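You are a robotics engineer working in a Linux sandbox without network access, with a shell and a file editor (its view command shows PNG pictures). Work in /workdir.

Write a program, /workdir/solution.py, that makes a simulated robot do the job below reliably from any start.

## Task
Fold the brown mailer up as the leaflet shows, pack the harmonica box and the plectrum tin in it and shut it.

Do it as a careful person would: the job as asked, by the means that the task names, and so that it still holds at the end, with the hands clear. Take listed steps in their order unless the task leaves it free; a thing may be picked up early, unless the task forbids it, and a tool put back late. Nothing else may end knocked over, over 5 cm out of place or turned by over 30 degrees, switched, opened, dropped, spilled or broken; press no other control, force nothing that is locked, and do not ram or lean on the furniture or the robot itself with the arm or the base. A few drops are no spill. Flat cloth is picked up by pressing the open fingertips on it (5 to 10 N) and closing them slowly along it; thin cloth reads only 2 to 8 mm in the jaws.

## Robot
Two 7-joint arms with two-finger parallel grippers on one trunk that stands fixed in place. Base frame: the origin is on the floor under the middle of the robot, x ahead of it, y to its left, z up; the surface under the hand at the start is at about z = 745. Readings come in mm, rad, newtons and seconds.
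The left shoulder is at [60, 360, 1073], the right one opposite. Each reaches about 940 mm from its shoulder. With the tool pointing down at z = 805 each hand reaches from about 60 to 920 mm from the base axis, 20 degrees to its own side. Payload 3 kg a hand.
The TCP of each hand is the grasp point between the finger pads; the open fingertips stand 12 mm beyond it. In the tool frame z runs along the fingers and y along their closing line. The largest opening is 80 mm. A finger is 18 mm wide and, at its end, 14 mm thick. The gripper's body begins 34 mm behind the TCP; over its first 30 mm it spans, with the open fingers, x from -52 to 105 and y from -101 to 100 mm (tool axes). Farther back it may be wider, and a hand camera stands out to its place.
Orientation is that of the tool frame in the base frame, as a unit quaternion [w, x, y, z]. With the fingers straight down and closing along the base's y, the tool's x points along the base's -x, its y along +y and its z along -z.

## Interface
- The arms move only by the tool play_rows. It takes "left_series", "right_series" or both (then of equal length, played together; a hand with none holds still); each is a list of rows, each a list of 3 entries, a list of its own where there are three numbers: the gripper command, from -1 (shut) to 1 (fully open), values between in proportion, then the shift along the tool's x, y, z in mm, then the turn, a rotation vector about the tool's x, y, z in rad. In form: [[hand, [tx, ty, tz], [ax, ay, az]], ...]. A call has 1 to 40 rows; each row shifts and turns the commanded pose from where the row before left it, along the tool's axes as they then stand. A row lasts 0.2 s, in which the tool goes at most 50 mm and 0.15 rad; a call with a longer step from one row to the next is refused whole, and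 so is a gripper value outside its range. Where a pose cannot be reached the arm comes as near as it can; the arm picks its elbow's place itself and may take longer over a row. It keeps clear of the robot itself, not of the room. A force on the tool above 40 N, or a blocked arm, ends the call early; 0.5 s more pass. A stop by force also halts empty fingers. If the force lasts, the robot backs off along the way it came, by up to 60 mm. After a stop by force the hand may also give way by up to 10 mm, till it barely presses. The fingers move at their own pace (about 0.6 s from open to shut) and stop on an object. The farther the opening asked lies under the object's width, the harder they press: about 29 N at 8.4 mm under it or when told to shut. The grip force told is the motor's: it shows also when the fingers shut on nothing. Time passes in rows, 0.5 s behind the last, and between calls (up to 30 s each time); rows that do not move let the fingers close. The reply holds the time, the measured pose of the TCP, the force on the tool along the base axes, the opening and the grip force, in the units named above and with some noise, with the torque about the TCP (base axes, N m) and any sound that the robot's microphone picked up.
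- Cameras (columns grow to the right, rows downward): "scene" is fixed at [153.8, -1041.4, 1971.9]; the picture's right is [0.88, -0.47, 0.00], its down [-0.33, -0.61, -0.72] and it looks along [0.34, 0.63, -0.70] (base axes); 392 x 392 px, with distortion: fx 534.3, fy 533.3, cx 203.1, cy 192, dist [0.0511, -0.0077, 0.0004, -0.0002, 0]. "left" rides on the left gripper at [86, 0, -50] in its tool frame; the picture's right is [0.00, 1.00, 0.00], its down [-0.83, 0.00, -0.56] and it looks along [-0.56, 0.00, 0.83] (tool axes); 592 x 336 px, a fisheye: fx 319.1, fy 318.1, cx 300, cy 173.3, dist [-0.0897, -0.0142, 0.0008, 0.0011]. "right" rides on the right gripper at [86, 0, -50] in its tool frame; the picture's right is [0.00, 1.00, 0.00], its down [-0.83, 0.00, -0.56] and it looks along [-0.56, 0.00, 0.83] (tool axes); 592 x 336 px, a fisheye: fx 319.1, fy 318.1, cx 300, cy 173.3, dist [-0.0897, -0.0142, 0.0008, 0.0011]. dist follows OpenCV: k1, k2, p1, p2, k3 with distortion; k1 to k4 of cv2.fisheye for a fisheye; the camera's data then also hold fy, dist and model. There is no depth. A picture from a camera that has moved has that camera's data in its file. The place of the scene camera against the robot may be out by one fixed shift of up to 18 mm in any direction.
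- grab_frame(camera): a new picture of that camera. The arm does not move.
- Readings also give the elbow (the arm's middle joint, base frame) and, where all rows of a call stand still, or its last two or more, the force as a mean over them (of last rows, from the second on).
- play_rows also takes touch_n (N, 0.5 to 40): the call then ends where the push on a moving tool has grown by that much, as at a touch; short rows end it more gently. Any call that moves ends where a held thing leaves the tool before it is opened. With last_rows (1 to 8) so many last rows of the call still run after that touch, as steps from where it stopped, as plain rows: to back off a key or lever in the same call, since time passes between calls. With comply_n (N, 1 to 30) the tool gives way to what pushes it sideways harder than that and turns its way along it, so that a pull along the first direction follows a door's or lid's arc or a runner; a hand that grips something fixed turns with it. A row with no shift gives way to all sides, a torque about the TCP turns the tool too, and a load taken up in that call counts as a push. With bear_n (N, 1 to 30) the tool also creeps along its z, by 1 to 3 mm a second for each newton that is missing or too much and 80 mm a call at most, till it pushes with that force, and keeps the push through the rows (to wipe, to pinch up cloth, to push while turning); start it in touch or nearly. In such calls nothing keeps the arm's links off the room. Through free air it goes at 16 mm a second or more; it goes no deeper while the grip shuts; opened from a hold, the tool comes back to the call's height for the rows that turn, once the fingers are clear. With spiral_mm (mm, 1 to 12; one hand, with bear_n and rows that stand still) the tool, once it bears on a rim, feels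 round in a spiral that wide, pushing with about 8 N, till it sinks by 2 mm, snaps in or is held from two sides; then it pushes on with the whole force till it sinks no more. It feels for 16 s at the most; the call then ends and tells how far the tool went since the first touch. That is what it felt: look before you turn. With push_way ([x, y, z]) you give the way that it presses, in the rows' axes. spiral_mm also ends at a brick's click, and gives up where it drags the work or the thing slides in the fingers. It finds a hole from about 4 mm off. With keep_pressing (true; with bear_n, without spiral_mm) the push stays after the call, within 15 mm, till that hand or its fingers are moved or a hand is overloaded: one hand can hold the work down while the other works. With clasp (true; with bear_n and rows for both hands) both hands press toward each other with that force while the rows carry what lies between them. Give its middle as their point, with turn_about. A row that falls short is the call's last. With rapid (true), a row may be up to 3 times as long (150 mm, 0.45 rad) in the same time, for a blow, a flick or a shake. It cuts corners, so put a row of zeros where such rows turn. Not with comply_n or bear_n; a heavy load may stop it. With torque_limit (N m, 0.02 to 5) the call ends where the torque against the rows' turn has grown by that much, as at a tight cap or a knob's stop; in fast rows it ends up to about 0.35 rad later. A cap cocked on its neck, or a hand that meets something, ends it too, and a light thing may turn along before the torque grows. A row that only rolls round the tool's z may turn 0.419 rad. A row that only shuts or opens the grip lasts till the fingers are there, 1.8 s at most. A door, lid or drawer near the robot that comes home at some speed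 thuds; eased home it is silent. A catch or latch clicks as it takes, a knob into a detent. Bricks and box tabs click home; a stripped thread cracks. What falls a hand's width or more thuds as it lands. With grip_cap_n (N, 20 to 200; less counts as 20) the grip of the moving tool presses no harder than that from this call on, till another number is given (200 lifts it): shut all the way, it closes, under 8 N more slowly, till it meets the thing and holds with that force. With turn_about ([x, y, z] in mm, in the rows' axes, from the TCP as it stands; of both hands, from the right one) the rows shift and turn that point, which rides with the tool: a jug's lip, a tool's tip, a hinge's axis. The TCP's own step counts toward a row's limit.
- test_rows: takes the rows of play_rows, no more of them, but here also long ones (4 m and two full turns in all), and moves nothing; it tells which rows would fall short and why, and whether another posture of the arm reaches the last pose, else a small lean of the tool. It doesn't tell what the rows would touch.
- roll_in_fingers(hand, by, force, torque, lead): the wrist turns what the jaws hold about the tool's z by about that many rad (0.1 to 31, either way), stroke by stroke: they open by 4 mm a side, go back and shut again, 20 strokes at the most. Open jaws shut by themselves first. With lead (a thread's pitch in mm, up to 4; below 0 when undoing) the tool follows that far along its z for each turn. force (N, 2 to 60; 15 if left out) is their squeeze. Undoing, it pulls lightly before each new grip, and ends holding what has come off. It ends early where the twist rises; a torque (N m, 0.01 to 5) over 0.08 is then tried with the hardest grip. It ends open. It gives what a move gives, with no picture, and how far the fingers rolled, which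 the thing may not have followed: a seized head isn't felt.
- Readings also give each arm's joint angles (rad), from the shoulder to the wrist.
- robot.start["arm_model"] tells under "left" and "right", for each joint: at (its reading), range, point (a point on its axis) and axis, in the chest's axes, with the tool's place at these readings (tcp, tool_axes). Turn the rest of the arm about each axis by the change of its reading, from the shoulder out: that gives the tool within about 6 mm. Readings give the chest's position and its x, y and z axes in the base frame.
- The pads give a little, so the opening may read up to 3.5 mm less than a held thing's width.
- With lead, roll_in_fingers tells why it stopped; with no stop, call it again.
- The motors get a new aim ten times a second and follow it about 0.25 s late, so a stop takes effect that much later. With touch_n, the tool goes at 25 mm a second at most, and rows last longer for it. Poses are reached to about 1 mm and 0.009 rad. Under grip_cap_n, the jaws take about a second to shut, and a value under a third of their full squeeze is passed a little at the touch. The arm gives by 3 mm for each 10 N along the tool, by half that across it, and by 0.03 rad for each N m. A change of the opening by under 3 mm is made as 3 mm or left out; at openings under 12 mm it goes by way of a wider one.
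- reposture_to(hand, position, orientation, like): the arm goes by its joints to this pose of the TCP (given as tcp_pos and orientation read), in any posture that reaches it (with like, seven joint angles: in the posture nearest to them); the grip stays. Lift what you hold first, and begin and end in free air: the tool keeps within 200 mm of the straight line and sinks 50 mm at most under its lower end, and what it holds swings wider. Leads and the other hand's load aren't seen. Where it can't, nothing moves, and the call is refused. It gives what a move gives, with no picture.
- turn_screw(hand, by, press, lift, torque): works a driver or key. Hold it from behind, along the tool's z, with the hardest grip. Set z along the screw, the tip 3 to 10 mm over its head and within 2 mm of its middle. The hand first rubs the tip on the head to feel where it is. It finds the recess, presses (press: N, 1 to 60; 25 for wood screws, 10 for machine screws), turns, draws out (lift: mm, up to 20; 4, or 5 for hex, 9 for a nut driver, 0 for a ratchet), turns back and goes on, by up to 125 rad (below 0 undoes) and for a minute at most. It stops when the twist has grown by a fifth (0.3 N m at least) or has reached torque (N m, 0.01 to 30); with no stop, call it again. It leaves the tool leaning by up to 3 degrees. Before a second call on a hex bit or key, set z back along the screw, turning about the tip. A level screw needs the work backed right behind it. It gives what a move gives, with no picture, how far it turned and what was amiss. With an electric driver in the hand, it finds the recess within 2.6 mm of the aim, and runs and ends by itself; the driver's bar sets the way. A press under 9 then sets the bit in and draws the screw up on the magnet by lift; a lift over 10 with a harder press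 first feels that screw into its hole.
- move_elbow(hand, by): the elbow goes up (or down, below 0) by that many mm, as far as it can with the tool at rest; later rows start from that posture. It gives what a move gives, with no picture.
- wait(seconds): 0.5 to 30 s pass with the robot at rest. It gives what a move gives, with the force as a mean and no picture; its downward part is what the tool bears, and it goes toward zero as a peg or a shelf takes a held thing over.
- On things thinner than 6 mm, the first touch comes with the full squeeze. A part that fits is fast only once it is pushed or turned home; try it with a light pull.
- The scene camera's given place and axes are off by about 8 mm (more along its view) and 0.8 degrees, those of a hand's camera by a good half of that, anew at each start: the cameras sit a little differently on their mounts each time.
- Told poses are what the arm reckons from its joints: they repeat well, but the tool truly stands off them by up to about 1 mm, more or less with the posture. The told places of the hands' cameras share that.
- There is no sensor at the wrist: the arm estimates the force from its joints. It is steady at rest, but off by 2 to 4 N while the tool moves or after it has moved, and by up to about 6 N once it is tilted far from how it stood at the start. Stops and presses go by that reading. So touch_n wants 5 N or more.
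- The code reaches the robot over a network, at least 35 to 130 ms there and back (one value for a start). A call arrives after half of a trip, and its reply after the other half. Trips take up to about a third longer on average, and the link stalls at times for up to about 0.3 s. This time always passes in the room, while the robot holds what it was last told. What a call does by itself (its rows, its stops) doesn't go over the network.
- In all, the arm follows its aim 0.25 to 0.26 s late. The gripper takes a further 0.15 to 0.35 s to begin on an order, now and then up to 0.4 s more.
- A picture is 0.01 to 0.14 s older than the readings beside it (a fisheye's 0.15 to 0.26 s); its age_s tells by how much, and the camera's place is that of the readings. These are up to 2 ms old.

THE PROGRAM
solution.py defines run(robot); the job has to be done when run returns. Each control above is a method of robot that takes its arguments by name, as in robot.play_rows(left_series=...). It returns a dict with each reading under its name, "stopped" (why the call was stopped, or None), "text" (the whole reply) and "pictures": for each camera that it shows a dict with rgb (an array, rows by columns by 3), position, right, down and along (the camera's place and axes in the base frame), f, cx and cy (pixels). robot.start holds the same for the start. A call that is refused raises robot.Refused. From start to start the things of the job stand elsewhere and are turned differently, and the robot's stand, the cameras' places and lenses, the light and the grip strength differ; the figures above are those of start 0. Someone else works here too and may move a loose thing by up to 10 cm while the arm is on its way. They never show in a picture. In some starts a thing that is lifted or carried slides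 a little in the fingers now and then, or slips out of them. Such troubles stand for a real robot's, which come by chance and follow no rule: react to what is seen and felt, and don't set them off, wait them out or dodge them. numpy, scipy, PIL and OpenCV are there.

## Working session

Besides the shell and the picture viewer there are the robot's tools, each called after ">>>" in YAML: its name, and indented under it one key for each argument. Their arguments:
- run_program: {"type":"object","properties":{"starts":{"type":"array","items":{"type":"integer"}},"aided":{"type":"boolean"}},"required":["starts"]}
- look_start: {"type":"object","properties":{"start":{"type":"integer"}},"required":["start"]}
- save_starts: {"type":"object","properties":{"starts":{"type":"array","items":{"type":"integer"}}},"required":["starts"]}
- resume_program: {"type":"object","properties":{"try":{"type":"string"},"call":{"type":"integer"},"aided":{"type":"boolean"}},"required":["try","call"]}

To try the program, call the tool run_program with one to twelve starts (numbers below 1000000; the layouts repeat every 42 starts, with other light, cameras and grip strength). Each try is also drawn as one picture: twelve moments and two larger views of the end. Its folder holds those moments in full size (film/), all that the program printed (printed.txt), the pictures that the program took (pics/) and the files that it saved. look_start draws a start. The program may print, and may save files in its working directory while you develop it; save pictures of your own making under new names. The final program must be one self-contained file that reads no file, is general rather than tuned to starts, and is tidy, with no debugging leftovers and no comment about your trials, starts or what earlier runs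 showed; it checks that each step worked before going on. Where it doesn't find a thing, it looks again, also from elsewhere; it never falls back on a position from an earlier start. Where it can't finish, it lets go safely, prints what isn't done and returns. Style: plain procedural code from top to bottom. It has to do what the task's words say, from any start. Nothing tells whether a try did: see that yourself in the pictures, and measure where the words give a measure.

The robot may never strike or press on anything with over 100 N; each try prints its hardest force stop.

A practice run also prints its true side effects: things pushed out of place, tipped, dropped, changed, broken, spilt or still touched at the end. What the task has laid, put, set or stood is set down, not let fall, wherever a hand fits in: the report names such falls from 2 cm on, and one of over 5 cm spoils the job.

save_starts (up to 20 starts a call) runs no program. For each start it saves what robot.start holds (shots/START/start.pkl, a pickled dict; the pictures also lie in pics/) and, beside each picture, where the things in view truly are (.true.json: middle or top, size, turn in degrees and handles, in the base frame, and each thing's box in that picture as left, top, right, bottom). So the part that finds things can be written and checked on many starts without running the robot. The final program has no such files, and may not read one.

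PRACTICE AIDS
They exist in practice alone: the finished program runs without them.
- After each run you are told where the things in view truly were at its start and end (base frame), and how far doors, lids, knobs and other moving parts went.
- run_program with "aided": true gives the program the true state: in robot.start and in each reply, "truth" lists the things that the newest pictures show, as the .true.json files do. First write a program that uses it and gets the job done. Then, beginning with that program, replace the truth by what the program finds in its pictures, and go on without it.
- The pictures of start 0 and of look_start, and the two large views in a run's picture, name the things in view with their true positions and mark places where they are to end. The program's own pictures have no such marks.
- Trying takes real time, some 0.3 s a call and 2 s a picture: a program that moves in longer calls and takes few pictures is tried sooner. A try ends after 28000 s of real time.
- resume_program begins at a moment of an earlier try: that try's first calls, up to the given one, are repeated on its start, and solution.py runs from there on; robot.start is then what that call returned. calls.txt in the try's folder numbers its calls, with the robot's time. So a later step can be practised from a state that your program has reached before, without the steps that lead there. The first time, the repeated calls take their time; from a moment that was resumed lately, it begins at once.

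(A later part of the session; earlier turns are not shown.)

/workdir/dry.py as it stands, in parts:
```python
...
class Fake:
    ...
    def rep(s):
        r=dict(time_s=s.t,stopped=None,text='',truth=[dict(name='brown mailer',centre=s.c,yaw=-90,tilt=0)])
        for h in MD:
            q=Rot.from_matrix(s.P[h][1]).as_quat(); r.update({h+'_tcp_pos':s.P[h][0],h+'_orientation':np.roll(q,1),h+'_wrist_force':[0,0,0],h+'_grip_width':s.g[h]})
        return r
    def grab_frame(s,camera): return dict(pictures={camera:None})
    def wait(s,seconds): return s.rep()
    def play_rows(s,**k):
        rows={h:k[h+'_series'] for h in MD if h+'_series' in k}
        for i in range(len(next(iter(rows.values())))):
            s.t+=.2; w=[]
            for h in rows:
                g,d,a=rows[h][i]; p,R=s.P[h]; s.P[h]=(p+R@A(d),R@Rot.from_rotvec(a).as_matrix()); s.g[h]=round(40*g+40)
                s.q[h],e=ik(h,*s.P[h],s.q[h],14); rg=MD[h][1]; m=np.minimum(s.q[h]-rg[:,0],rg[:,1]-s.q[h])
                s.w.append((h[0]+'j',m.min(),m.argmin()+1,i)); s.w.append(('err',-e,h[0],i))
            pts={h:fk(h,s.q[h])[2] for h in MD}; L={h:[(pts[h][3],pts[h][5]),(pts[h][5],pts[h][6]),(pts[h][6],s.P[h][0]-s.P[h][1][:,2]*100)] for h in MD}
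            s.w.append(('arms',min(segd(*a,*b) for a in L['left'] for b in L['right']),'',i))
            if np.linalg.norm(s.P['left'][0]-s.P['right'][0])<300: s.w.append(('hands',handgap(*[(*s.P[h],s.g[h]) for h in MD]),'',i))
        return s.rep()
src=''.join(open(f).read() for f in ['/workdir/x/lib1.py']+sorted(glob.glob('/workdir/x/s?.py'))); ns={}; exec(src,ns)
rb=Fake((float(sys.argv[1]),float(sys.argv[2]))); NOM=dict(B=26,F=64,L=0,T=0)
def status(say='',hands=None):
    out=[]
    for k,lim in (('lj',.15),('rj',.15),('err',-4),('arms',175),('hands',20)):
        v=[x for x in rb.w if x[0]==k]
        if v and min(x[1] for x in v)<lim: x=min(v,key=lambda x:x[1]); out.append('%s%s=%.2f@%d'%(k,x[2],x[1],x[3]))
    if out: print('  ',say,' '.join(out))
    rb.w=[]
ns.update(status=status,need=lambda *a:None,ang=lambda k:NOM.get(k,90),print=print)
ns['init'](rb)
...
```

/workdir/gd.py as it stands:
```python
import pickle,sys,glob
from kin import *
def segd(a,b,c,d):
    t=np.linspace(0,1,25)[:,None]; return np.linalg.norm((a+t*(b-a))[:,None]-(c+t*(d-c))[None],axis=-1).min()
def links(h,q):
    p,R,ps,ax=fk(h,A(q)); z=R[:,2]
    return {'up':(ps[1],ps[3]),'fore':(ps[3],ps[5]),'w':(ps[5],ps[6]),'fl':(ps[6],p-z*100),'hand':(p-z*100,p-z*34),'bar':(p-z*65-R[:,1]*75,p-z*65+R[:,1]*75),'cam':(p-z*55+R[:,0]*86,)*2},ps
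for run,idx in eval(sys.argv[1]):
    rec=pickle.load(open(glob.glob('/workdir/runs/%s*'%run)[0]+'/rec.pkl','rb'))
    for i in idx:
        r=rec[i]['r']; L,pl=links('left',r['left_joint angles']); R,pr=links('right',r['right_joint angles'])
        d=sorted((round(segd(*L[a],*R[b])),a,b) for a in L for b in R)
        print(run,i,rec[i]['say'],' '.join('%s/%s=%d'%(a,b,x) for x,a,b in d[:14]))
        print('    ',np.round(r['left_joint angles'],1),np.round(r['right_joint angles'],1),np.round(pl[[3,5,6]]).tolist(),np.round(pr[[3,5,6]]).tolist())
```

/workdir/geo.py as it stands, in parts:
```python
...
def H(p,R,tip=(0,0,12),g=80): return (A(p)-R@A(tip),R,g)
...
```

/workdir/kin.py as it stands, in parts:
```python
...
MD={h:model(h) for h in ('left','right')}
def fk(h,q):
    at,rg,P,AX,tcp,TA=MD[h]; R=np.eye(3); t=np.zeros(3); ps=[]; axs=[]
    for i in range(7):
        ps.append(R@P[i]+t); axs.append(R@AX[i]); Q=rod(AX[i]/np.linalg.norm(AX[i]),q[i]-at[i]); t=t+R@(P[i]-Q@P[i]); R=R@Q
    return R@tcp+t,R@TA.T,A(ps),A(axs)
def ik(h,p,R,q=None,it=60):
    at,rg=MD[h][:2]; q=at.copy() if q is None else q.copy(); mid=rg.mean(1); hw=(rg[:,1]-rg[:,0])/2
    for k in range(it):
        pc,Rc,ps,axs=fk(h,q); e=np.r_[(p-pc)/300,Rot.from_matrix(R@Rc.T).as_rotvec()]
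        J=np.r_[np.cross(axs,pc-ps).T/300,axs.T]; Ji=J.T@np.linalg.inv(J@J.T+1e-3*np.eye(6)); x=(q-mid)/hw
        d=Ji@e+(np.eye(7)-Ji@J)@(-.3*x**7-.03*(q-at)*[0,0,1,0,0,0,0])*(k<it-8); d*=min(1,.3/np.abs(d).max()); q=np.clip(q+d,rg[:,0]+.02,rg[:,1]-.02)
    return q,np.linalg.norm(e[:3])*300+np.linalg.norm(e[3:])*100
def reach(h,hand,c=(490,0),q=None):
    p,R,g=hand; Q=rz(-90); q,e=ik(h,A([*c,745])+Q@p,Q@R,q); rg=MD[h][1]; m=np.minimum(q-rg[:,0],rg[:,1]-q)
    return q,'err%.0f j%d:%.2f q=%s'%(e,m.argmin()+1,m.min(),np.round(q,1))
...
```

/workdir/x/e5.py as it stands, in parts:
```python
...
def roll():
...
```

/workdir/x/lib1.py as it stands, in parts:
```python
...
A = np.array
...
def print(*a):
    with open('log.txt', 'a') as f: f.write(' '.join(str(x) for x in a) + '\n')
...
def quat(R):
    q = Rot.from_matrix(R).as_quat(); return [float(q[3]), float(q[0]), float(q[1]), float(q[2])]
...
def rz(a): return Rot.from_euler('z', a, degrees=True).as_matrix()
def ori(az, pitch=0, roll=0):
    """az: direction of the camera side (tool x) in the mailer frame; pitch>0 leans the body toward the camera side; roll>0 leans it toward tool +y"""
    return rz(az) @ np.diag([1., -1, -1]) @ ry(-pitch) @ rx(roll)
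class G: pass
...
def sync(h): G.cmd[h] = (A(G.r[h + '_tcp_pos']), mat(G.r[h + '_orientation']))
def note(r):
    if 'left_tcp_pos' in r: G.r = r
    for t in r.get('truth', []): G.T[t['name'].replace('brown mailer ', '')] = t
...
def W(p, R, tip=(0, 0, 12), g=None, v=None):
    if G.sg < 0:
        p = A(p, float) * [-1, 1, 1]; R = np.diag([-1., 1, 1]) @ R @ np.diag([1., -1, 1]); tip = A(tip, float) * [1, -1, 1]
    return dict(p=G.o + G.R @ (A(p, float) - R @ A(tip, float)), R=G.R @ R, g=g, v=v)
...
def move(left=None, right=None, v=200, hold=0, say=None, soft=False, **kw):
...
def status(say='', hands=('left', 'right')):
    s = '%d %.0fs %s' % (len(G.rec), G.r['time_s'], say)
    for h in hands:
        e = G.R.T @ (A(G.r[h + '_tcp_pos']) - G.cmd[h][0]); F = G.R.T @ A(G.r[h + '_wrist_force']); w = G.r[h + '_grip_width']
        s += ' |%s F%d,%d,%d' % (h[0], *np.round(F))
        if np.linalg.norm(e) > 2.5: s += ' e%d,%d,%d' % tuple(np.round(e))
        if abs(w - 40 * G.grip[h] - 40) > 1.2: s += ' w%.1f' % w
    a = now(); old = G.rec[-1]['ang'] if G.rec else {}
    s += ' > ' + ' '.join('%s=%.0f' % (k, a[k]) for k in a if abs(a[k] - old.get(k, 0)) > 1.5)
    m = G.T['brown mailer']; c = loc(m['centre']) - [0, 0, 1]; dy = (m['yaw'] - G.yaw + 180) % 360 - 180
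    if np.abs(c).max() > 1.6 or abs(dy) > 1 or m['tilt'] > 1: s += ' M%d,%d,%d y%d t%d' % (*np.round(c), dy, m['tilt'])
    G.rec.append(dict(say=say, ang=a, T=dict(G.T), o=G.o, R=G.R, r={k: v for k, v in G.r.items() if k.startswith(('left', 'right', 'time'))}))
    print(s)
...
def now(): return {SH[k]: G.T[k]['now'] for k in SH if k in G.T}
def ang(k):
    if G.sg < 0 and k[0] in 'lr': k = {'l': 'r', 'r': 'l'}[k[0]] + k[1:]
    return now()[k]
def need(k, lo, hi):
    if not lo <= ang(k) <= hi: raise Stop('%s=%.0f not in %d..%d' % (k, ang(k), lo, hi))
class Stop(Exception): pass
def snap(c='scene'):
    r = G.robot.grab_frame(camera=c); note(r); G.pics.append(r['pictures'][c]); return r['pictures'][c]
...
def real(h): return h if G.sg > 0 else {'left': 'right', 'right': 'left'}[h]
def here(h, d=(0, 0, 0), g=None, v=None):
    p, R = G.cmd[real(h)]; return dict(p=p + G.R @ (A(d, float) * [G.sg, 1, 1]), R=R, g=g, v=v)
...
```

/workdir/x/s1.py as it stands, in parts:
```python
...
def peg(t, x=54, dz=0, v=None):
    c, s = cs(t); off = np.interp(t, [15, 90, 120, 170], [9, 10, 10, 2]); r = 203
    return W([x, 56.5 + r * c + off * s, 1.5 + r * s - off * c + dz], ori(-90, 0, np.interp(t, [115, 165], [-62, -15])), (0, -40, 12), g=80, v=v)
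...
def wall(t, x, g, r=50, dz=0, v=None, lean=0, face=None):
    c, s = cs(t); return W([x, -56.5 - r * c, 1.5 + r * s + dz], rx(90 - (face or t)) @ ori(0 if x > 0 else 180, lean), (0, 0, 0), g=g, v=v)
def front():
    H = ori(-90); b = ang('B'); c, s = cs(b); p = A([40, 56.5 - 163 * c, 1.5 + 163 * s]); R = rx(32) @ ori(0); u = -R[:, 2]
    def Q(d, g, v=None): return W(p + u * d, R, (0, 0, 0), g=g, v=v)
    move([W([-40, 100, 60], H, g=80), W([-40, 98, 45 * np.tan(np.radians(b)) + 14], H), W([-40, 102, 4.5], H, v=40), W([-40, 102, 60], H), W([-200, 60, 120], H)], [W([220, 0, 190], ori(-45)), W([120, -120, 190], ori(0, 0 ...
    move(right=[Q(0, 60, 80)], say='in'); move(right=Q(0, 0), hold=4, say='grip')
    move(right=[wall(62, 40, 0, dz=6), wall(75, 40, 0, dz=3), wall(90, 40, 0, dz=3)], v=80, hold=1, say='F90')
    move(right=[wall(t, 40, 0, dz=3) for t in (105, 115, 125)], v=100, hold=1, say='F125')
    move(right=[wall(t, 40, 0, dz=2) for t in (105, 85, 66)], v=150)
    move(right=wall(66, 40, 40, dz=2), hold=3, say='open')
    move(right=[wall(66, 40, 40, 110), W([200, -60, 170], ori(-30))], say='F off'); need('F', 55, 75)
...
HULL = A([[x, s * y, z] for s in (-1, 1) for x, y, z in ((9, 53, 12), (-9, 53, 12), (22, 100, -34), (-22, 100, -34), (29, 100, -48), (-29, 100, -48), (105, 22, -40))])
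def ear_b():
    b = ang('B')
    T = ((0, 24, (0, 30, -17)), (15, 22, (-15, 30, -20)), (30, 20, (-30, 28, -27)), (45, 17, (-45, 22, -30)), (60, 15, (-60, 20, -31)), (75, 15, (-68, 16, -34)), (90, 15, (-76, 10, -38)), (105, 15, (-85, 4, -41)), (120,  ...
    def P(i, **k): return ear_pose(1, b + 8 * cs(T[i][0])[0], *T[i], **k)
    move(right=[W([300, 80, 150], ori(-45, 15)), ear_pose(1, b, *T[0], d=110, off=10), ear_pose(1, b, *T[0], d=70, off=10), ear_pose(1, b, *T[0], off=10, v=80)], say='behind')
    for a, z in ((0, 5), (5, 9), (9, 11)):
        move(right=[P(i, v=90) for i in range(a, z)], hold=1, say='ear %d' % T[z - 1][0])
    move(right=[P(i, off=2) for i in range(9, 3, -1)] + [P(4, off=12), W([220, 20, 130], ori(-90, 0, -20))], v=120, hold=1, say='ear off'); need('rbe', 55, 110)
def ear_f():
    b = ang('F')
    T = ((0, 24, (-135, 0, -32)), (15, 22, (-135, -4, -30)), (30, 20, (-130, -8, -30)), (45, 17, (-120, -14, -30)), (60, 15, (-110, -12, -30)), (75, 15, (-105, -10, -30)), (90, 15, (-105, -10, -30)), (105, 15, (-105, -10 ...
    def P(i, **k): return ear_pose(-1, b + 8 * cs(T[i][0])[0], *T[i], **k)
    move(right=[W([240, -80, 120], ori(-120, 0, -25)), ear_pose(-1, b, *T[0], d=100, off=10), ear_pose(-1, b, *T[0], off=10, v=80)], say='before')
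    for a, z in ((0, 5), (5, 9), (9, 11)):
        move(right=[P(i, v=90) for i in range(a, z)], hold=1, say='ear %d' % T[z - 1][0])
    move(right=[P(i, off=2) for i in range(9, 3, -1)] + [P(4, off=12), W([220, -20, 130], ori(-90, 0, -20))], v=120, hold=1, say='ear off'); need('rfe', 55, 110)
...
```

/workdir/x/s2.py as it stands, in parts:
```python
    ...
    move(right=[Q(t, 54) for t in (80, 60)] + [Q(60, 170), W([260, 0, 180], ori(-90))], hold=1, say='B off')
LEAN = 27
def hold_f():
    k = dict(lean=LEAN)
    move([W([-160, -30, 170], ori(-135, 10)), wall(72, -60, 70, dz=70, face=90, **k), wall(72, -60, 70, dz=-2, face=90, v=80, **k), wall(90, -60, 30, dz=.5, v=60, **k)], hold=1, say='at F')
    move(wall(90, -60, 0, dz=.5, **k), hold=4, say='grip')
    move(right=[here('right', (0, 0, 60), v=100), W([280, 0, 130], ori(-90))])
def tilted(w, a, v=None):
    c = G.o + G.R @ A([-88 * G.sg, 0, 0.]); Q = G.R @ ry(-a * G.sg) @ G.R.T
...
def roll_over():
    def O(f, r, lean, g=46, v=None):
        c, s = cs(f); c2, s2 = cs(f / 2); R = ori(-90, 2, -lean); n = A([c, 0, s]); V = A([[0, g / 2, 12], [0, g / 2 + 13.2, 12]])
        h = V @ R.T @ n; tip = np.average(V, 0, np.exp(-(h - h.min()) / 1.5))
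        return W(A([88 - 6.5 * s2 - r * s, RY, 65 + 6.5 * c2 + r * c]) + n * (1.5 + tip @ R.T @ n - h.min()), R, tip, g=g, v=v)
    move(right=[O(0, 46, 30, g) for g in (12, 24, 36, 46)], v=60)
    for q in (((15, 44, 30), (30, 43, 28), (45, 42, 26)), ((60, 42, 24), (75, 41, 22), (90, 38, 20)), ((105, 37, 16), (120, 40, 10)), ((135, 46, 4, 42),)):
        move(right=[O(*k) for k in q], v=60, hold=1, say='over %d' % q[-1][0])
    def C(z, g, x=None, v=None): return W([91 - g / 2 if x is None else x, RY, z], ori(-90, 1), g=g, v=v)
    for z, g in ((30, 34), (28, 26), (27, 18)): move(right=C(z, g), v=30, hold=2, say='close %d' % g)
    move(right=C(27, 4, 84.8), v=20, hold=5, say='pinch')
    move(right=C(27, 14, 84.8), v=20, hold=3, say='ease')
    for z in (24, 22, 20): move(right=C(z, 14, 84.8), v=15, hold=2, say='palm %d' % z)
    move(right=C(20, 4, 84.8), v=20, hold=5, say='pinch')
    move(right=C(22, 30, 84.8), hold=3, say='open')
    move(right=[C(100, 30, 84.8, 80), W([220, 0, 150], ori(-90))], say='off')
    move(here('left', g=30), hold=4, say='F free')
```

```bash
cd /workdir
cat >> x/lib1.py <<'E'
def elbow(h, by=150):
    h = real(h); a = A(G.r[h + '_elbow']); t = G.r['time_s']
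    try: note(G.robot.move_elbow(hand=h, by=by))
    except G.robot.Refused as e: print('refused', e)
    print('   elbow', h, a, A(G.r[h + '_elbow']), '%.1fs' % (G.r['time_s'] - t))
E
sed -i "s/^LEAN = 27/LEAN = 15/; s/wall(72, -60/wall(72, -62/g; s/wall(90, -60/wall(90, -62/g; s/^RY = 0/RY = 3/" x/s2.py
python3 - <<'E'
s=open('/workdir/x/s2.py').read()
s=s.replace("W([280, 0, 130], ori(-90))])\ndef tilted","W([280, 0, 130], ori(-90))]); elbow('right'); elbow('left')\ndef tilted")
open('/workdir/x/s2.py','w').write(s)
s=open('/workdir/dry.py').read()
s=s.replace("s.w.append(('arms',min(segd(*a,*b) for a in L['left'] for b in L['right']),'',i))","s.w.append(('arms',segd(*L['left'][0],*L['right'][0]),'',i))").replace("('arms',175)","('arms',250)").replace("ns.update(status=status,","ns.update(elbow=lambda *a:None,status=status,")
open('/workdir/dry.py','w').write(s)
E
python3 dry.py 465 0 swap- ear_f- push_b- hold_f roll_up roll_over | head -12; ./go hold_f roll_up roll_over; grep -n "150.6" runs/030_start198/calls.txt
```

```text
swap-
ear_f-
   before lj4=0.11@4
push_b-
hold_f
roll_up
roll_over
   over 90 arms=218.89@5
   over 120 arms=212.58@2 hands=13.18@2
   over 135 arms=208.70@1 hands=11.00@1
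   close 34 arms=209.96@0 hands=11.31@0
   close 26 arms=215.81@0 hands=12.34@0
65:65 150.6 s play_rows
```

```bash
cd /workdir && cat >> kin.py <<'E'
def swing(h,p,R,q):
    """walk the self-motion both ways; returns list of q"""
    out=[]; rg=MD[h][1]
    for sg in (-1,1):
        qq=q.copy(); prev=None; L=[]
        for k in range(200):
            pc,Rc,ps,axs=fk(h,qq); J=np.r_[np.cross(axs,pc-ps).T/300,axs.T]; n=np.linalg.svd(J)[2][-1]
            n=n*(np.sign(n@prev) if prev is not None else sg); prev=n; e=np.r_[(p-pc)/300,Rot.from_matrix(R@Rc.T).as_rotvec()]
            qq=qq+.04*n+np.linalg.pinv(J)@e
            if (qq<rg[:,0]).any() or (qq>rg[:,1]).any(): break
            L.append(qq.copy())
        out=L[::-1] if sg<0 else out+L
    return out
E
python3 - <<'E'
from kin import *
Q=rz(-90)
for cx in (465,560):
  for h,hand in (('left',H([-62,-56.5,52],ori(180,0),(0,0,0))),('left',H([-62,-56.5,52],ori(180,15),(0,0,0))),('right',H([74,3,30],ori(-90,1)))):
    p=A([cx,0,745])+Q@hand[0]; q,_=reach(h,H([hand[0][0],-50,60],ori(-135)),(cx,0)); q,_=reach(h,hand,(cx,0),q); print(cx,h)
    for qq in swing(h,p,Q@hand[1],q)[::22]:
        ps=fk(h,qq)[2]
        if ps[3][2]>1150: print('   ',np.round(qq,1),np.round(ps[3]),np.round(ps[5]))
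E
```

```text
465 left
    [ 2.1  1.1 -1.3  2.4  1.5  1.  -1.8] [ -25.   66. 1187.] [ 322.   46. 1004.]
    [ 1.8  0.6 -1.   2.4  1.1  0.6 -1.6] [  68.  123. 1298.] [ 321.   59. 1004.]
    [ 1.4  0.4 -0.6  2.5  0.6  0.4 -1.3] [ 139.  184. 1336.] [ 324.   85. 1004.]
    [ 0.9  0.3 -0.1  2.5  0.2  0.3 -1. ] [ 183.  229. 1346.] [ 336.  111. 1004.]
    [ 0.3  0.3  0.3  2.5 -0.3  0.3 -0.6] [ 221.  275. 1344.] [ 357.  133. 1004.]
    [-0.1  0.5  0.7  2.5 -0.8  0.4 -0.3] [ 262.  333. 1328.] [ 382.  146. 1004.]
    [-0.5  0.8  1.1  2.4 -1.2  0.7 -0. ] [ 313.  426. 1268.] [ 404.  150. 1004.]
465 left
    [ 2.1  1.1 -1.3  2.5  1.8  1.1 -2. ] [ -17.   67. 1194.] [ 328.   81. 1006.]
    [ 1.8  0.6 -1.   2.5  1.5  0.6 -2. ] [  82.  134. 1307.] [ 329.   79. 1007.]
    [ 1.2  0.4 -0.4  2.5  1.3  0.3 -1.9] [ 152.  196. 1340.] [ 326.   86. 1005.]
    [ 0.7  0.3  0.1  2.5  1.   0.2 -1.7] [ 195.  241. 1345.] [ 322.  101. 1001.]
    [ 0.2  0.4  0.5  2.6  0.5  0.1 -1.4] [ 228.  284. 1342.] [322. 131. 993.]
    [-0.1  0.4  0.6  2.6 -0.2  0.1 -0.9] [ 253.  322. 1334.] [342. 171. 982.]
    [-0.3  0.5  0.8  2.5 -0.9  0.1 -0.4] [ 280.  369. 1314.] [377. 195. 976.]
    [-0.6  0.8  1.   2.5 -1.4  0.5 -0.1] [ 312.  461. 1254.] [404. 200. 974.]
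465 right
    [ 1.9  1.1 -1.2  2.3  1.4  1.  -0.2] [  32.  -52. 1178.] [379. -53. 993.]
    [ 1.6  0.7 -0.9  2.3  1.   0.6 -0.1] [ 114. -114. 1281.] [377. -66. 993.]
    [ 1.2  0.5 -0.5  2.4  0.6  0.4  0.2] [ 177. -179. 1318.] [378. -92. 993.]
    [ 0.7  0.4 -0.1  2.4  0.1  0.3  0.6] [ 219. -233. 1328.] [ 390. -121.  993.]
    [ 0.2  0.5  0.3  2.4 -0.5  0.4  0.9] [ 257. -290. 1323.] [ 413. -145.  993.]
    [-0.3  0.6  0.8  2.3 -0.9  0.5  1.3] [ 297. -363. 1298.] [ 437. -158.  994.]
    [-0.6  1.   1.1  2.3 -1.3  0.9  1.5] [ 335. -462. 1217.] [ 454. -161.  994.]
560 left
    [ 1.8  1.2 -1.2  2.1  1.4  1.1 -1.8] [  63.   49. 1172.] [ 418.   43. 1004.]
    [ 1.5  0.7 -0.9  2.2  1.   0.7 -1.6] [ 135.  113. 1273.] [ 416.   58. 1004.]
    [ 1.1  0.5 -0.5  2.2  0.5  0.5 -1.3] [ 194.  181. 1311.] [ 418.   84. 1004.]
    [ 0.6  0.5 -0.   2.3  0.   0.4 -1. ] [ 236.  239. 1320.] [ 430.  110. 1004.]
    [ 0.1  0.5  0.4  2.2 -0.5  0.5 -0.6] [ 276.  303. 1311.] [ 451.  132. 1004.]
    [-0.3  0.7  0.9  2.2 -1.   0.7 -0.3] [ 316.  383. 1274.] [ 474.  145. 1004.]
    [-0.6  1.2  1.2  2.1 -1.4  1.1 -0.2] [ 349.  474. 1175.] [ 488.  149. 1004.]
560 left
    [ 1.8  1.1 -1.2  2.2  1.7  1.2 -2. ] [  74.   53. 1183.] [ 424.   80. 1007.]
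    [ 1.5  0.7 -0.9  2.2  1.3  0.7 -2. ] [ 148.  127. 1284.] [ 423.   82. 1006.]
    [ 1.   0.5 -0.3  2.3  1.   0.4 -1.8] [ 206.  198. 1316.] [ 418.   95. 1003.]
    [ 0.5  0.5  0.1  2.3  0.6  0.3 -1.5] [ 245.  257. 1322.] [416. 118. 996.]
    [ 0.   0.5  0.5  2.3 -0.   0.2 -1.1] [ 277.  315. 1313.] [425. 153. 987.]
    [-0.3  0.6  0.7  2.3 -0.6  0.3 -0.7] [ 305.  376. 1288.] [449. 183. 979.]
    [-0.6  0.9  1.   2.2 -1.2  0.6 -0.3] [ 330.  462. 1225.] [475. 196. 975.]
560 right
    [ 1.6  1.2 -1.2  2.   1.3  1.  -0.2] [ 120.  -52. 1163.] [474. -53. 993.]
    [ 1.3  0.8 -0.8  2.   0.9  0.7 -0.1] [ 182. -117. 1254.] [471. -69. 993.]
    [ 0.9  0.6 -0.4  2.1  0.4  0.5  0.2] [ 234. -188. 1289.] [474. -95. 993.]
    [ 0.4  0.6  0.1  2.1 -0.1  0.5  0.6] [ 275. -256. 1296.] [ 487. -124.  993.]
    [-0.   0.7  0.5  2.1 -0.6  0.6  0.9] [ 310. -327. 1280.] [ 508. -145.  993.]
    [-0.4  0.9  0.9  2.  -1.1  0.8  1.2] [ 343. -414. 1226.] [ 527. -156.  994.]
```

```bash
cd /workdir && cat >> x/lib1.py <<'E'
def home(h, w):
    h = real(h); t = G.r['time_s']
    note(G.robot.reposture_to(hand=h, position=w['p'].tolist(), orientation=quat(w['R']), like=[-.4, .6, .7, 2.2, -.5, .6, .7])); sync(h)
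    print('   home', h, np.round(G.r[h + '_joint angles'], 1), A(G.r[h + '_elbow']), '%.1fs' % (G.r['time_s'] - t))
E
python3 - <<'E'
s=open('/workdir/x/s2.py').read()
s=s.replace("W([280, 0, 130], ori(-90))]); elbow('right'); elbow('left')","W([280, 0, 150], ori(-90))]); home('right', W([280, 0, 150], ori(-90)))")
s=s.replace("    k = dict(lean=LEAN)\n","    k = dict(lean=LEAN); home('left', W([-260, 0, 180], ori(-90)))\n")
open('/workdir/x/s2.py','w').write(s)
s=open('/workdir/dry.py').read()
s=s.replace("    def wait(s,seconds)","""    def reposture_to(s,hand,position,orientation,like):
        s.P[hand]=(A(position),Rot.from_quat(np.roll(orientation,-1)).as_matrix()); s.q[hand]=ik(hand,*s.P[hand],A(like))[0]; return s.rep()
    def wait(s,seconds)""").replace("h+'_grip_width':s.g[h]}","h+'_grip_width':s.g[h],h+'_joint angles':s.q[h],h+'_elbow':fk(h,s.q[h])[2][3]}")
open('/workdir/dry.py','w').write(s)
s=open('/workdir/kin.py').read()
s=s.replace("-.3*x**7-.03*(q-at)*[0,0,1,0,0,0,0]","-.1*x**7")
open('/workdir/kin.py','w').write(s)
s=open('/workdir/x/lib1.py').read()
s=s.replace("    a = now(); old","    if len(hands) and abs(G.r['left_elbow'][1]) + abs(G.r['right_elbow'][1]) < 520: s += ' elb%d,%d' % (G.r['left_elbow'][1], G.r['right_elbow'][1])\n    a = now(); old")
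open('/workdir/x/lib1.py','w').write(s)
E
python3 dry.py 465 0 swap- ear_f- push_b- hold_f roll_up roll_over | head -12; ./go hold_f roll_up roll_over
```

```text
swap-
ear_f-
   before lj4=0.11@4
push_b-
hold_f
   home left [-0.8 -0.3  1.   2.6  0.4  0.7 -0.1] [  69.   271.1 1387. ] 0.0s
   home right [-0.8 -0.2  1.1  2.7  0.3  0.6 -0. ] [  98.9 -295.8 1390.7] 0.0s
roll_up
roll_over
   over 120 hands=13.18@2
   over 135 hands=11.00@1
   close 34 hands=11.31@0
```

>>> resume_program:
  try: "030_start198"
  call: 65
  aided: true

```text
start 198: the program ran to its end; ended at 199 s after 27 calls; force stops 0; side effects: band mailer front is still touched; band mailer right inner is still touched; picture: runs/031_start198/film.png
truly, at the start (base frame, mm): brown mailer middle [469.0, 6.0, 746.0], turned -92.0 degrees; harmonica box middle [598.0, 214.0, 756.0], turned -112.0 degrees; brown mailer inside top [473.0, 6.0, 748.0], turned -92.0 degrees; plectrum tin middle [643.0, -279.0, 754.0], turned -165.0 degrees; brown mailer right inner wall middle [462.0, -183.0, 746.0], turned to 0.0 degrees (shut 90.0, open 0.0); brown mailer left lid wing middle [647.0, 100.0, 746.0], turned to 0.0 degrees (shut 90.0, open 0.0); brown mailer right wall top middle [463.0, -149.0, 746.0], turned to -0.0 degrees (shut 90.0, open 0.0); brown mailer left back ear middle [559.0, 113.0, 746.0], turned to 0.0 degrees (shut 90.0, open 0.0); brown mailer right outer wall middle [465.0, -114.0, 746.0], turned to -0.0 degrees (shut 90.0, open 0.0); brown mailer left inner wall middle [475.0, 195.0, 746.0], turned to 0.0 degrees (shut 90.0, open 0.0); reel nut middle [390.0, -405.0, 752.0], turned -90.0 degrees; brown mailer left wall top middle [474.0, 161.0, 746.0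], turned to 0.0 degrees (shut 90.0, open 0.0); reel table middle [465.0, -420.0, 752.0], turned -90.0 degrees; brown mailer right front ear middle [378.0, -101.0, 746.0], turned to -0.0 degrees (shut 90.0, open 0.0); brown mailer left outer wall middle [473.0, 126.0, 746.0], turned to -0.0 degrees (shut 90.0, open 0.0); brown mailer right back ear middle [552.0, -107.0, 746.0], turned to 0.0 degrees (shut 90.0, open 0.0)
truly, at the end (base frame, mm): brown mailer middle [472.0, 5.0, 746.0], turned -92.0 degrees; harmonica box middle [601.0, 210.0, 756.0], turned -106.0 degrees; brown mailer inside top [476.0, 5.0, 748.0], turned -92.0 degrees; plectrum tin middle [643.0, -279.0, 754.0], turned -165.0 degrees; brown mailer right inner wall middle [470.0, -65.0, 814.0], turned to 70.3 degrees (shut 90.0, open 0.0); brown mailer right wall top middle [469.0, -97.0, 811.0], turned to 33.1 degrees (shut 90.0, open 0.0); brown mailer left front ear middle [443.0, 96.0, 777.0], turned to 80.1 degrees (shut 90.0, open 0.0); brown mailer right outer wall middle [469.0, -90.0, 777.0], turned to 76.2 degrees (shut 90.0, open 0.0); brown mailer right back ear middle [512.0, -83.0, 783.0], turned to 84.2 degrees (shut 90.0, open 0.0); brown mailer right front ear middle [438.0, -79.0, 777.0], turned to 88.4 degrees (shut 90.0, open 0.0); brown mailer front wall middle [416.0, 7.0, 778.0], turned to 89.4 degrees (shut 90.0, open 0.0); brown mailer right lid wing middle [558.0, -98.0, 860.0], turned to 0.0 degrees (shut 90.0, open 0.0); brown mailer left outer wall middle [476.0, 125.0, 747.0], turned to 0.4 degrees (shut 90.0, open 0.0); brown mailer left back ear middle [518.0, 93.0, 783.0], turned to 80.9 degrees (shut 90.0, open 0.0); brown mailer back wall middle [539.0, 3.0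, 777.0], turned to 71.4 degrees (shut 90.0, open 0.0); brown mailer left wall top middle [477.0, 160.0, 747.0], turned to -0.0 degrees (shut 90.0, open 0.0)
truly, parts that move: brown mailer right inner wall turns from 90 (shut) to 0 (open) degrees: 0 at the start, 0 to 111.8 on the way, 70.3 at the end; brown mailer left lid wing turns from 90 (shut) to 0 (open) degrees: 0 at the start, 0 to 0 on the way, 0 at the end; brown mailer right wall top turns from 90 (shut) to 0 (open) degrees: -0 at the start, -0.1 to 62.6 on the way, 33.1 at the end; brown mailer left back ear turns from 90 (shut) to 0 (open) degrees: 0 at the start, 0 to 81.1 on the way, 80.9 at the end; brown mailer right outer wall turns from 90 (shut) to 0 (open) degrees: -0 at the start, -0.6 to 90.4 on the way, 76.2 at the end; brown mailer left inner wall turns from 90 (shut) to 0 (open) degrees: 0 at the start, 0 to 0.1 on the way, 0.1 at the end; brown mailer left wall top turns from 90 (shut) to 0 (open) degrees: 0 at the start, -0.1 to 0 on the way, -0 at the end; brown mailer right front ear turns from 90 (shut) to 0 (open) degrees: -0 at the start, -0 to 90.2 on the way, 88.4 at the end
```

```bash
cd /workdir && ./lg
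```

```text
== /workdir/runs/031_start198
   home left [-0.  -0.1  0.2  2.6  0.1  0.7  0.2] [  96.9  341.1 1397. ] 1.4s
0 157s at F |l F0,-2,0 elb263,-164 > F=77 B=72 lfe=80 rfe=87 lbe=81 rbe=83
1 159s grip |l F0,-1,0 w2.9 elb263,-164 > F=90
   home right [ 0.  -0.1  0.2  2.7  0.   0.6  0.2] [ 104.1 -343.  1395.9] 2.9s
#### end hold_f 1 t=165.0 F=90 B=70 lfe=80 rfe=87 lbe=81 rbe=83 L=6
2 167s tilt |l F-1,-2,5 w2.9 |r F1,0,1 > B=70 lo=14 L=6 M-3,1,22 y0 t14
3 168s under |r F2,1,0 >  M-3,1,22 y0 t14
4 170s down |l F-2,0,3 w2.9 > lo=1 ro=14 rt=8 ri=7 M-1,2,1 y0 t0
5 172s up 45 |r F1,0,0 > ro=37 M0,2,1 y0 t0
6 174s up 90 |r F3,0,1 > rfe=89 rbe=87 ro=85 rt=7 ri=6 M0,2,1 y0 t0
#### end roll_up 1 t=173.7 F=89 B=70 lfe=80 rfe=89 lbe=81 rbe=87 ro=85 rt=7 ri=6 L=6
7 177s over 45 |r F3,1,4 > rbe=93 ro=90 rt=28 ri=14
8 179s over 90 |r F3,1,4 > rbe=101 rt=63 ri=22
9 181s over 120 |r F0,0,3 > rbe=95 rt=46 ri=73
10 182s over 135 |r F3,-2,10 e0,0,4 w40.8 > rt=38 ri=93
11 184s close 34 |r F-2,-3,17 e-2,0,7 w36.5 elb265,-252 > rbe=90 rt=33 ri=105
12 185s close 26 |r F-9,-2,20 e-5,0,9 w35.3 elb265,-251 > rt=30 ri=109
13 186s close 18 |r F-13,-3,20 e-7,1,10 w34.6 elb264,-252 >  M2,-1,0 y0 t0
14 188s pinch |r F-15,-5,18 e-8,0,9 w34.1 elb264,-252 >  M3,-1,0 y0 t0
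15 190s ease |r F-1,0,0 e-10,0,11 w34.1 > 
16 192s palm 24 |r F-14,-5,24 e-8,0,12 w32.9 elb263,-252 > ri=112 M3,-1,0 y0 t0
17 193s palm 22 |r F-12,-7,27 e-8,0,13 w32.2 elb263,-253 >  M3,-1,0 y0 t0
18 194s palm 20 |r F-11,-8,31 e-7,0,15 w31.4 elb263,-253 >  M3,-1,0 y0 t0
19 196s pinch |r F-10,-8,30 e-7,0,14 w31.0 elb263,-253 >  M3,-1,0 y0 t0
20 198s open |r F-12,-4,24 e-8,1,13 w32.9 elb263,-252 > ri=109 M3,-1,0 y0 t0
   !! ['stopped in row 4 (right hand): the held thing left the tool; the commanded pose is now the measured ']
21 199s stopped off |r F1,0,0 e-135,2,-79 > rbe=84 ro=77 rt=33 ri=70
STOP stopped in row 4 (right hand): the held thing left the tool;
```

```bash
cd /workdir
python3 - <<'E'
s=open('/workdir/x/s1.py').read()
s=s.replace("(135, 14, (-105, 0, -43)), (155, 14, (-115, 0, -43)))","(135, 14, (-105, 0, -43)), (155, 14, (-115, 0, -43)), (176, 15, (-122, 0, -43)))")
i=s.index('def ear_b'); j=s.index('def ear_f')
s=s[:i]+s[i:j].replace("(9, 11))","(9, 12))").replace("range(9, 3","range(10, 3").replace("    b = ang('B')\n","    b = 67\n")+s[j:]
open('/workdir/x/s1.py','w').write(s)
s=open('/workdir/x/s2.py').read()
i=s.index('LEAN = 15'); j=s.index('def tilted')
s=s[:i]+'''LEAN = 12
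def FG(t, g=0, dz=.5, v=None, r=31, **k): return wall(t, -64, g, r=r, dz=dz, lean=LEAN, v=v, **k)
def hold_f():
    home('left', W([-260, 0, 180], ori(-90)))
    move([W([-160, -30, 170], ori(-135, 10)), FG(72, 70, r=50, dz=70, face=82), FG(72, 70, r=50, dz=-2, face=82, v=80), FG(82, 24, r=50, v=60), FG(82, 10, r=38, v=60)], hold=1, say='at F')
    for r in (34, 32, 30): move(FG(82, 10, r=r, v=20), hold=2, say='r%d' % r)
    move(FG(82, r=30), hold=4, say='grip')
    move(right=[here('right', (0, 0, 60), v=100), W([280, 0, 150], ori(-90))]); home('right', W([280, 0, 150], ori(-90)))
    move(right=[W([260, 100, 200], ori(-90)), peg(45, 150), peg(45)]); move(right=[peg(t) for t in (60, 80, 95)], hold=1, v=120, say='B up')
    move(FG(92, r=30, v=30), hold=1, say='F92')
    move(right=[peg(t) for t in (80, 60)] + [peg(60, 170), W([260, 0, 180], ori(-90))], hold=1, say='B off'); snap('right'); need('B', 80, 100)
'''+s[j:]
s=s.replace("wall(90, -62, 0, lean=LEAN), 15, 40)","FG(92, r=30), 15, 40)").replace("wall(90, -62, 0, lean=LEAN, v=40)","FG(92, r=30, v=40)")
s=s.replace("hold=2, say='close %d' % g)","hold=2, say='close %d' % g)\n    if abs(G.r[real('right') + '_grip_width'] - 18) > 4: raise Stop('jam')")
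open('/workdir/x/s2.py','w').write(s)
E
python3 dry.py 465 0 swap- ear_b- ear_f- hold_f roll_up roll_over | head -16; ./go ear_b- ear_f- hold_f roll_up roll_over
```

```text
swap-
ear_b-
ear_f-
   before lj5=0.10@9
hold_f
   home left [-0.8 -0.3  1.   2.6  0.4  0.7 -0.1] [  69.   271.1 1387. ] 0.0s
   home right [-0.8 -0.2  1.1  2.7  0.3  0.6 -0. ] [  98.9 -295.8 1390.7] 0.0s
roll_up
roll_over
   over 120 hands=12.47@2
   over 135 hands=7.72@1
   close 34 hands=7.80@0
   close 26 hands=9.49@0
   close 18 hands=10.20@0
   pinch hands=11.40@0
   ease hands=11.40@0
```

>>> resume_program:
  try: "028_start198"
  call: 52
  aided: true

```text
start 198: the program ran to its end; ended at 207 s after 45 calls; force stops 0; side effects: band mailer front is still touched; band mailer left back ear is still touched; picture: runs/032_start198/film.png
truly, at the start (base frame, mm): brown mailer middle [469.0, 6.0, 746.0], turned -92.0 degrees; harmonica box middle [598.0, 214.0, 756.0], turned -112.0 degrees; brown mailer inside top [473.0, 6.0, 748.0], turned -92.0 degrees; plectrum tin middle [643.0, -279.0, 754.0], turned -165.0 degrees; brown mailer right inner wall middle [462.0, -183.0, 746.0], turned to 0.0 degrees (shut 90.0, open 0.0); brown mailer left lid wing middle [647.0, 100.0, 746.0], turned to 0.0 degrees (shut 90.0, open 0.0); brown mailer right wall top middle [463.0, -149.0, 746.0], turned to -0.0 degrees (shut 90.0, open 0.0); brown mailer left back ear middle [559.0, 113.0, 746.0], turned to 0.0 degrees (shut 90.0, open 0.0); brown mailer right outer wall middle [465.0, -114.0, 746.0], turned to -0.0 degrees (shut 90.0, open 0.0); brown mailer left inner wall middle [475.0, 195.0, 746.0], turned to 0.0 degrees (shut 90.0, open 0.0); reel nut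 middle [390.0, -405.0, 752.0], turned -90.0 degrees; brown mailer left wall top middle [474.0, 161.0, 746.0], turned to 0.0 degrees (shut 90.0, open 0.0); reel table middle [465.0, -420.0, 752.0], turned -90.0 degrees; brown mailer right front ear middle [378.0, -101.0, 746.0], turned to -0.0 degrees (shut 90.0, open 0.0); brown mailer left outer wall middle [473.0, 126.0, 746.0], turned to -0.0 degrees (shut 90.0, open 0.0); brown mailer right back ear middle [552.0, -107.0, 746.0], turned to 0.0 degrees (shut 90.0, open 0.0)
truly, at the end (base frame, mm): brown mailer middle [469.0, 5.0, 746.0], turned -92.0 degrees; harmonica box middle [599.0, 212.0, 756.0], turned -110.0 degrees; brown mailer inside top [473.0, 5.0, 748.0], turned -92.0 degrees; plectrum tin middle [643.0, -279.0, 754.0], turned -165.0 degrees; brown mailer left front ear middle [436.0, 96.0, 780.0], turned to 78.2 degrees (shut 90.0, open 0.0); brown mailer front wall middle [408.0, 7.0, 777.0], turned to 82.5 degrees (shut 90.0, open 0.0); brown mailer left outer wall middle [473.0, 125.0, 747.0], turned to 0.7 degrees (shut 90.0, open 0.0); brown mailer left back ear middle [507.0, 89.0, 780.0], turned to 88.6 degrees (shut 90.0, open 0.0); brown mailer left wall top middle [474.0, 160.0, 747.0], turned to -0.0 degrees (shut 90.0, open 0.0); brown mailer back wall middle [529.0, 3.0, 778.0], turned to 82.7 degrees (shut 90.0, open 0.0); brown mailer left inner wall middle [476.0, 194.0, 748.0], turned to 0.1 degrees (shut 90.0, open 0.0); brown mailer right lid wing middle [531.0, -98.0, 864.0], turned to 0.0 degrees (shut 90.0, open 0.0); brown mailer right front ear middle [430.0, -79.0, 780.0], turned to 89.5 degrees (shut 90.0, open 0.0); brown mailer left lid wing middle [538.0, 103.0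, 864.0], turned to 0.0 degrees (shut 90.0, open 0.0); brown mailer right inner wall middle [466.0, -76.0, 781.0], turned to 109.2 degrees (shut 90.0, open 0.0); brown mailer lid middle [534.0, 3.0, 864.0], turned to 6.3 degrees (shut 90.0, open 0.0)
truly, parts that move: brown mailer right inner wall turns from 90 (shut) to 0 (open) degrees: 0 at the start, 0 to 109.6 on the way, 109.2 at the end; brown mailer left lid wing turns from 90 (shut) to 0 (open) degrees: 0 at the start, 0 to 0 on the way, 0 at the end; brown mailer right wall top turns from 90 (shut) to 0 (open) degrees: -0 at the start, -0.1 to 90.7 on the way, 69.5 at the end; brown mailer left back ear turns from 90 (shut) to 0 (open) degrees: 0 at the start, -1.2 to 171.9 on the way, 88.6 at the end; brown mailer right outer wall turns from 90 (shut) to 0 (open) degrees: -0 at the start, -1.3 to 90.4 on the way, 89.9 at the end; brown mailer left inner wall turns from 90 (shut) to 0 (open) degrees: 0 at the start, 0 to 0.1 on the way, 0.1 at the end; brown mailer left wall top turns from 90 (shut) to 0 (open) degrees: 0 at the start, -0.1 to 0 on the way, -0 at the end; brown mailer right front ear turns from 90 (shut) to 0 (open) degrees: -0 at the start, -0 to 90 on the way, 89.5 at the end
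```

```bash
cd /workdir && ./lg
```

```text
== /workdir/runs/032_start198
0 117s behind |l F0,-1,0 > F=52 B=59 rfe=87 rbe=83
1 120s ear 60 |l F-2,0,0 > B=79 lbe=59
2 122s ear 120 |l F-1,-1,0 > B=68 lbe=122 L=6
3 124s ear 176 |l F0,-2,1 elb296,-166 > B=55 lbe=172
4 130s ear off |l F0,0,0 elb346,-166 > lbe=89
#### end ear_b -1 t=129.5 F=52 B=55 rfe=87 lbe=89 rbe=83 L=6
5 132s before |l F0,-1,0 elb264,-166 > 
6 135s ear 60 |l F-1,-2,1 elb322,-164 > F=69 lfe=56
7 136s ear 120 |l F-1,-1,1 elb292,-164 > F=56 lfe=124
8 138s ear 150 |l F0,-1,0 elb261,-164 > F=54 lfe=154
9 141s ear off |l F0,-1,0 elb335,-164 > lfe=78
#### end ear_f -1 t=141.0 F=54 B=55 lfe=78 rfe=87 lbe=89 rbe=83 L=6
   home left [ 0.  -0.1  0.2  2.6  0.   0.7  0.2] [  97.1  343.  1397.1] 1.8s
10 148s at F |l F0,-2,1 elb261,-163 > F=76
11 149s r34 |l F-2,-1,1 elb259,-163 > 
12 150s r32 |l F0,-2,1 elb260,-163 > 
13 151s r30 |l F0,-3,4 elb259,-163 > 
14 153s grip |l F0,2,2 w2.9 elb258,-163 > F=81
   home right [ 0.  -0.1  0.2  2.7  0.   0.6  0.2] [ 105.  -344.1 1396. ] 2.9s
15 166s B up |r F2,1,1 > B=90
16 167s F92 |l F0,-1,4 w2.9 > F=91
17 171s B off |r F-1,0,0 > B=84
#### end hold_f 1 t=171.3 F=91 B=84 lfe=78 rfe=87 lbe=89 rbe=83 L=6 T=1
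18 173s tilt |l F1,-3,7 w2.9 |r F1,0,1 > lo=14 M-3,0,22 y-1 t14
19 174s under |r F1,1,1 >  M-3,0,22 y-1 t14
20 176s down |l F0,-1,7 w2.9 > lo=1 ro=15 rt=8 ri=7
21 178s up 45 |r F1,0,1 > ro=37
22 180s up 90 |r F1,1,1 > rfe=89 rbe=88 ro=85 rt=7 ri=6
#### end roll_up 1 t=179.9 F=91 B=83 lfe=78 rfe=89 lbe=89 rbe=88 ro=85 rt=7 ri=6 L=6 T=1
23 183s over 45 |r F2,1,3 > rbe=90 ro=90 rt=28 ri=14
24 185s over 90 |r F1,1,3 > rt=71 ri=12
25 186s over 120 |r F1,-1,3 > rt=83 ri=31
26 188s over 135 |r F0,1,2 elb272,-237 > rt=88 ri=43
27 189s close 34 |r F-1,0,1 elb272,-229 > rt=90 ri=56
28 190s close 26 |r F1,1,1 elb272,-230 > ri=64
29 192s close 18 |r F-1,-1,0 w20.2 elb272,-233 > rt=89 ri=75
30 194s pinch |r F-1,-2,3 w15.8 elb271,-236 > rt=78 ri=92 M2,0,1 y0 t0
31 195s ease |r F-1,-1,2 w16.1 elb271,-232 > 
32 197s palm 24 |r F1,-1,8 e-1,0,4 w16.1 elb272,-232 > 
33 198s palm 22 |r F-2,-2,9 e-1,0,5 w16.3 elb271,-231 > 
34 199s palm 20 |r F-2,-2,10 e-1,0,5 w16.6 elb271,-231 > 
35 201s pinch |r F3,-2,11 e1,0,5 w9.4 elb272,-231 > rt=70 ri=110
36 202s open |r F0,0,0 elb271,-231 > 
37 205s off |r F-1,0,0 > 
38 207s F free |l F-1,-1,1 > F=82
#### end roll_over 1 t=207.1 F=82 B=83 lfe=78 rfe=90 lbe=89 rbe=90 ro=90 rt=70 ri=109 L=6 T=1
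```

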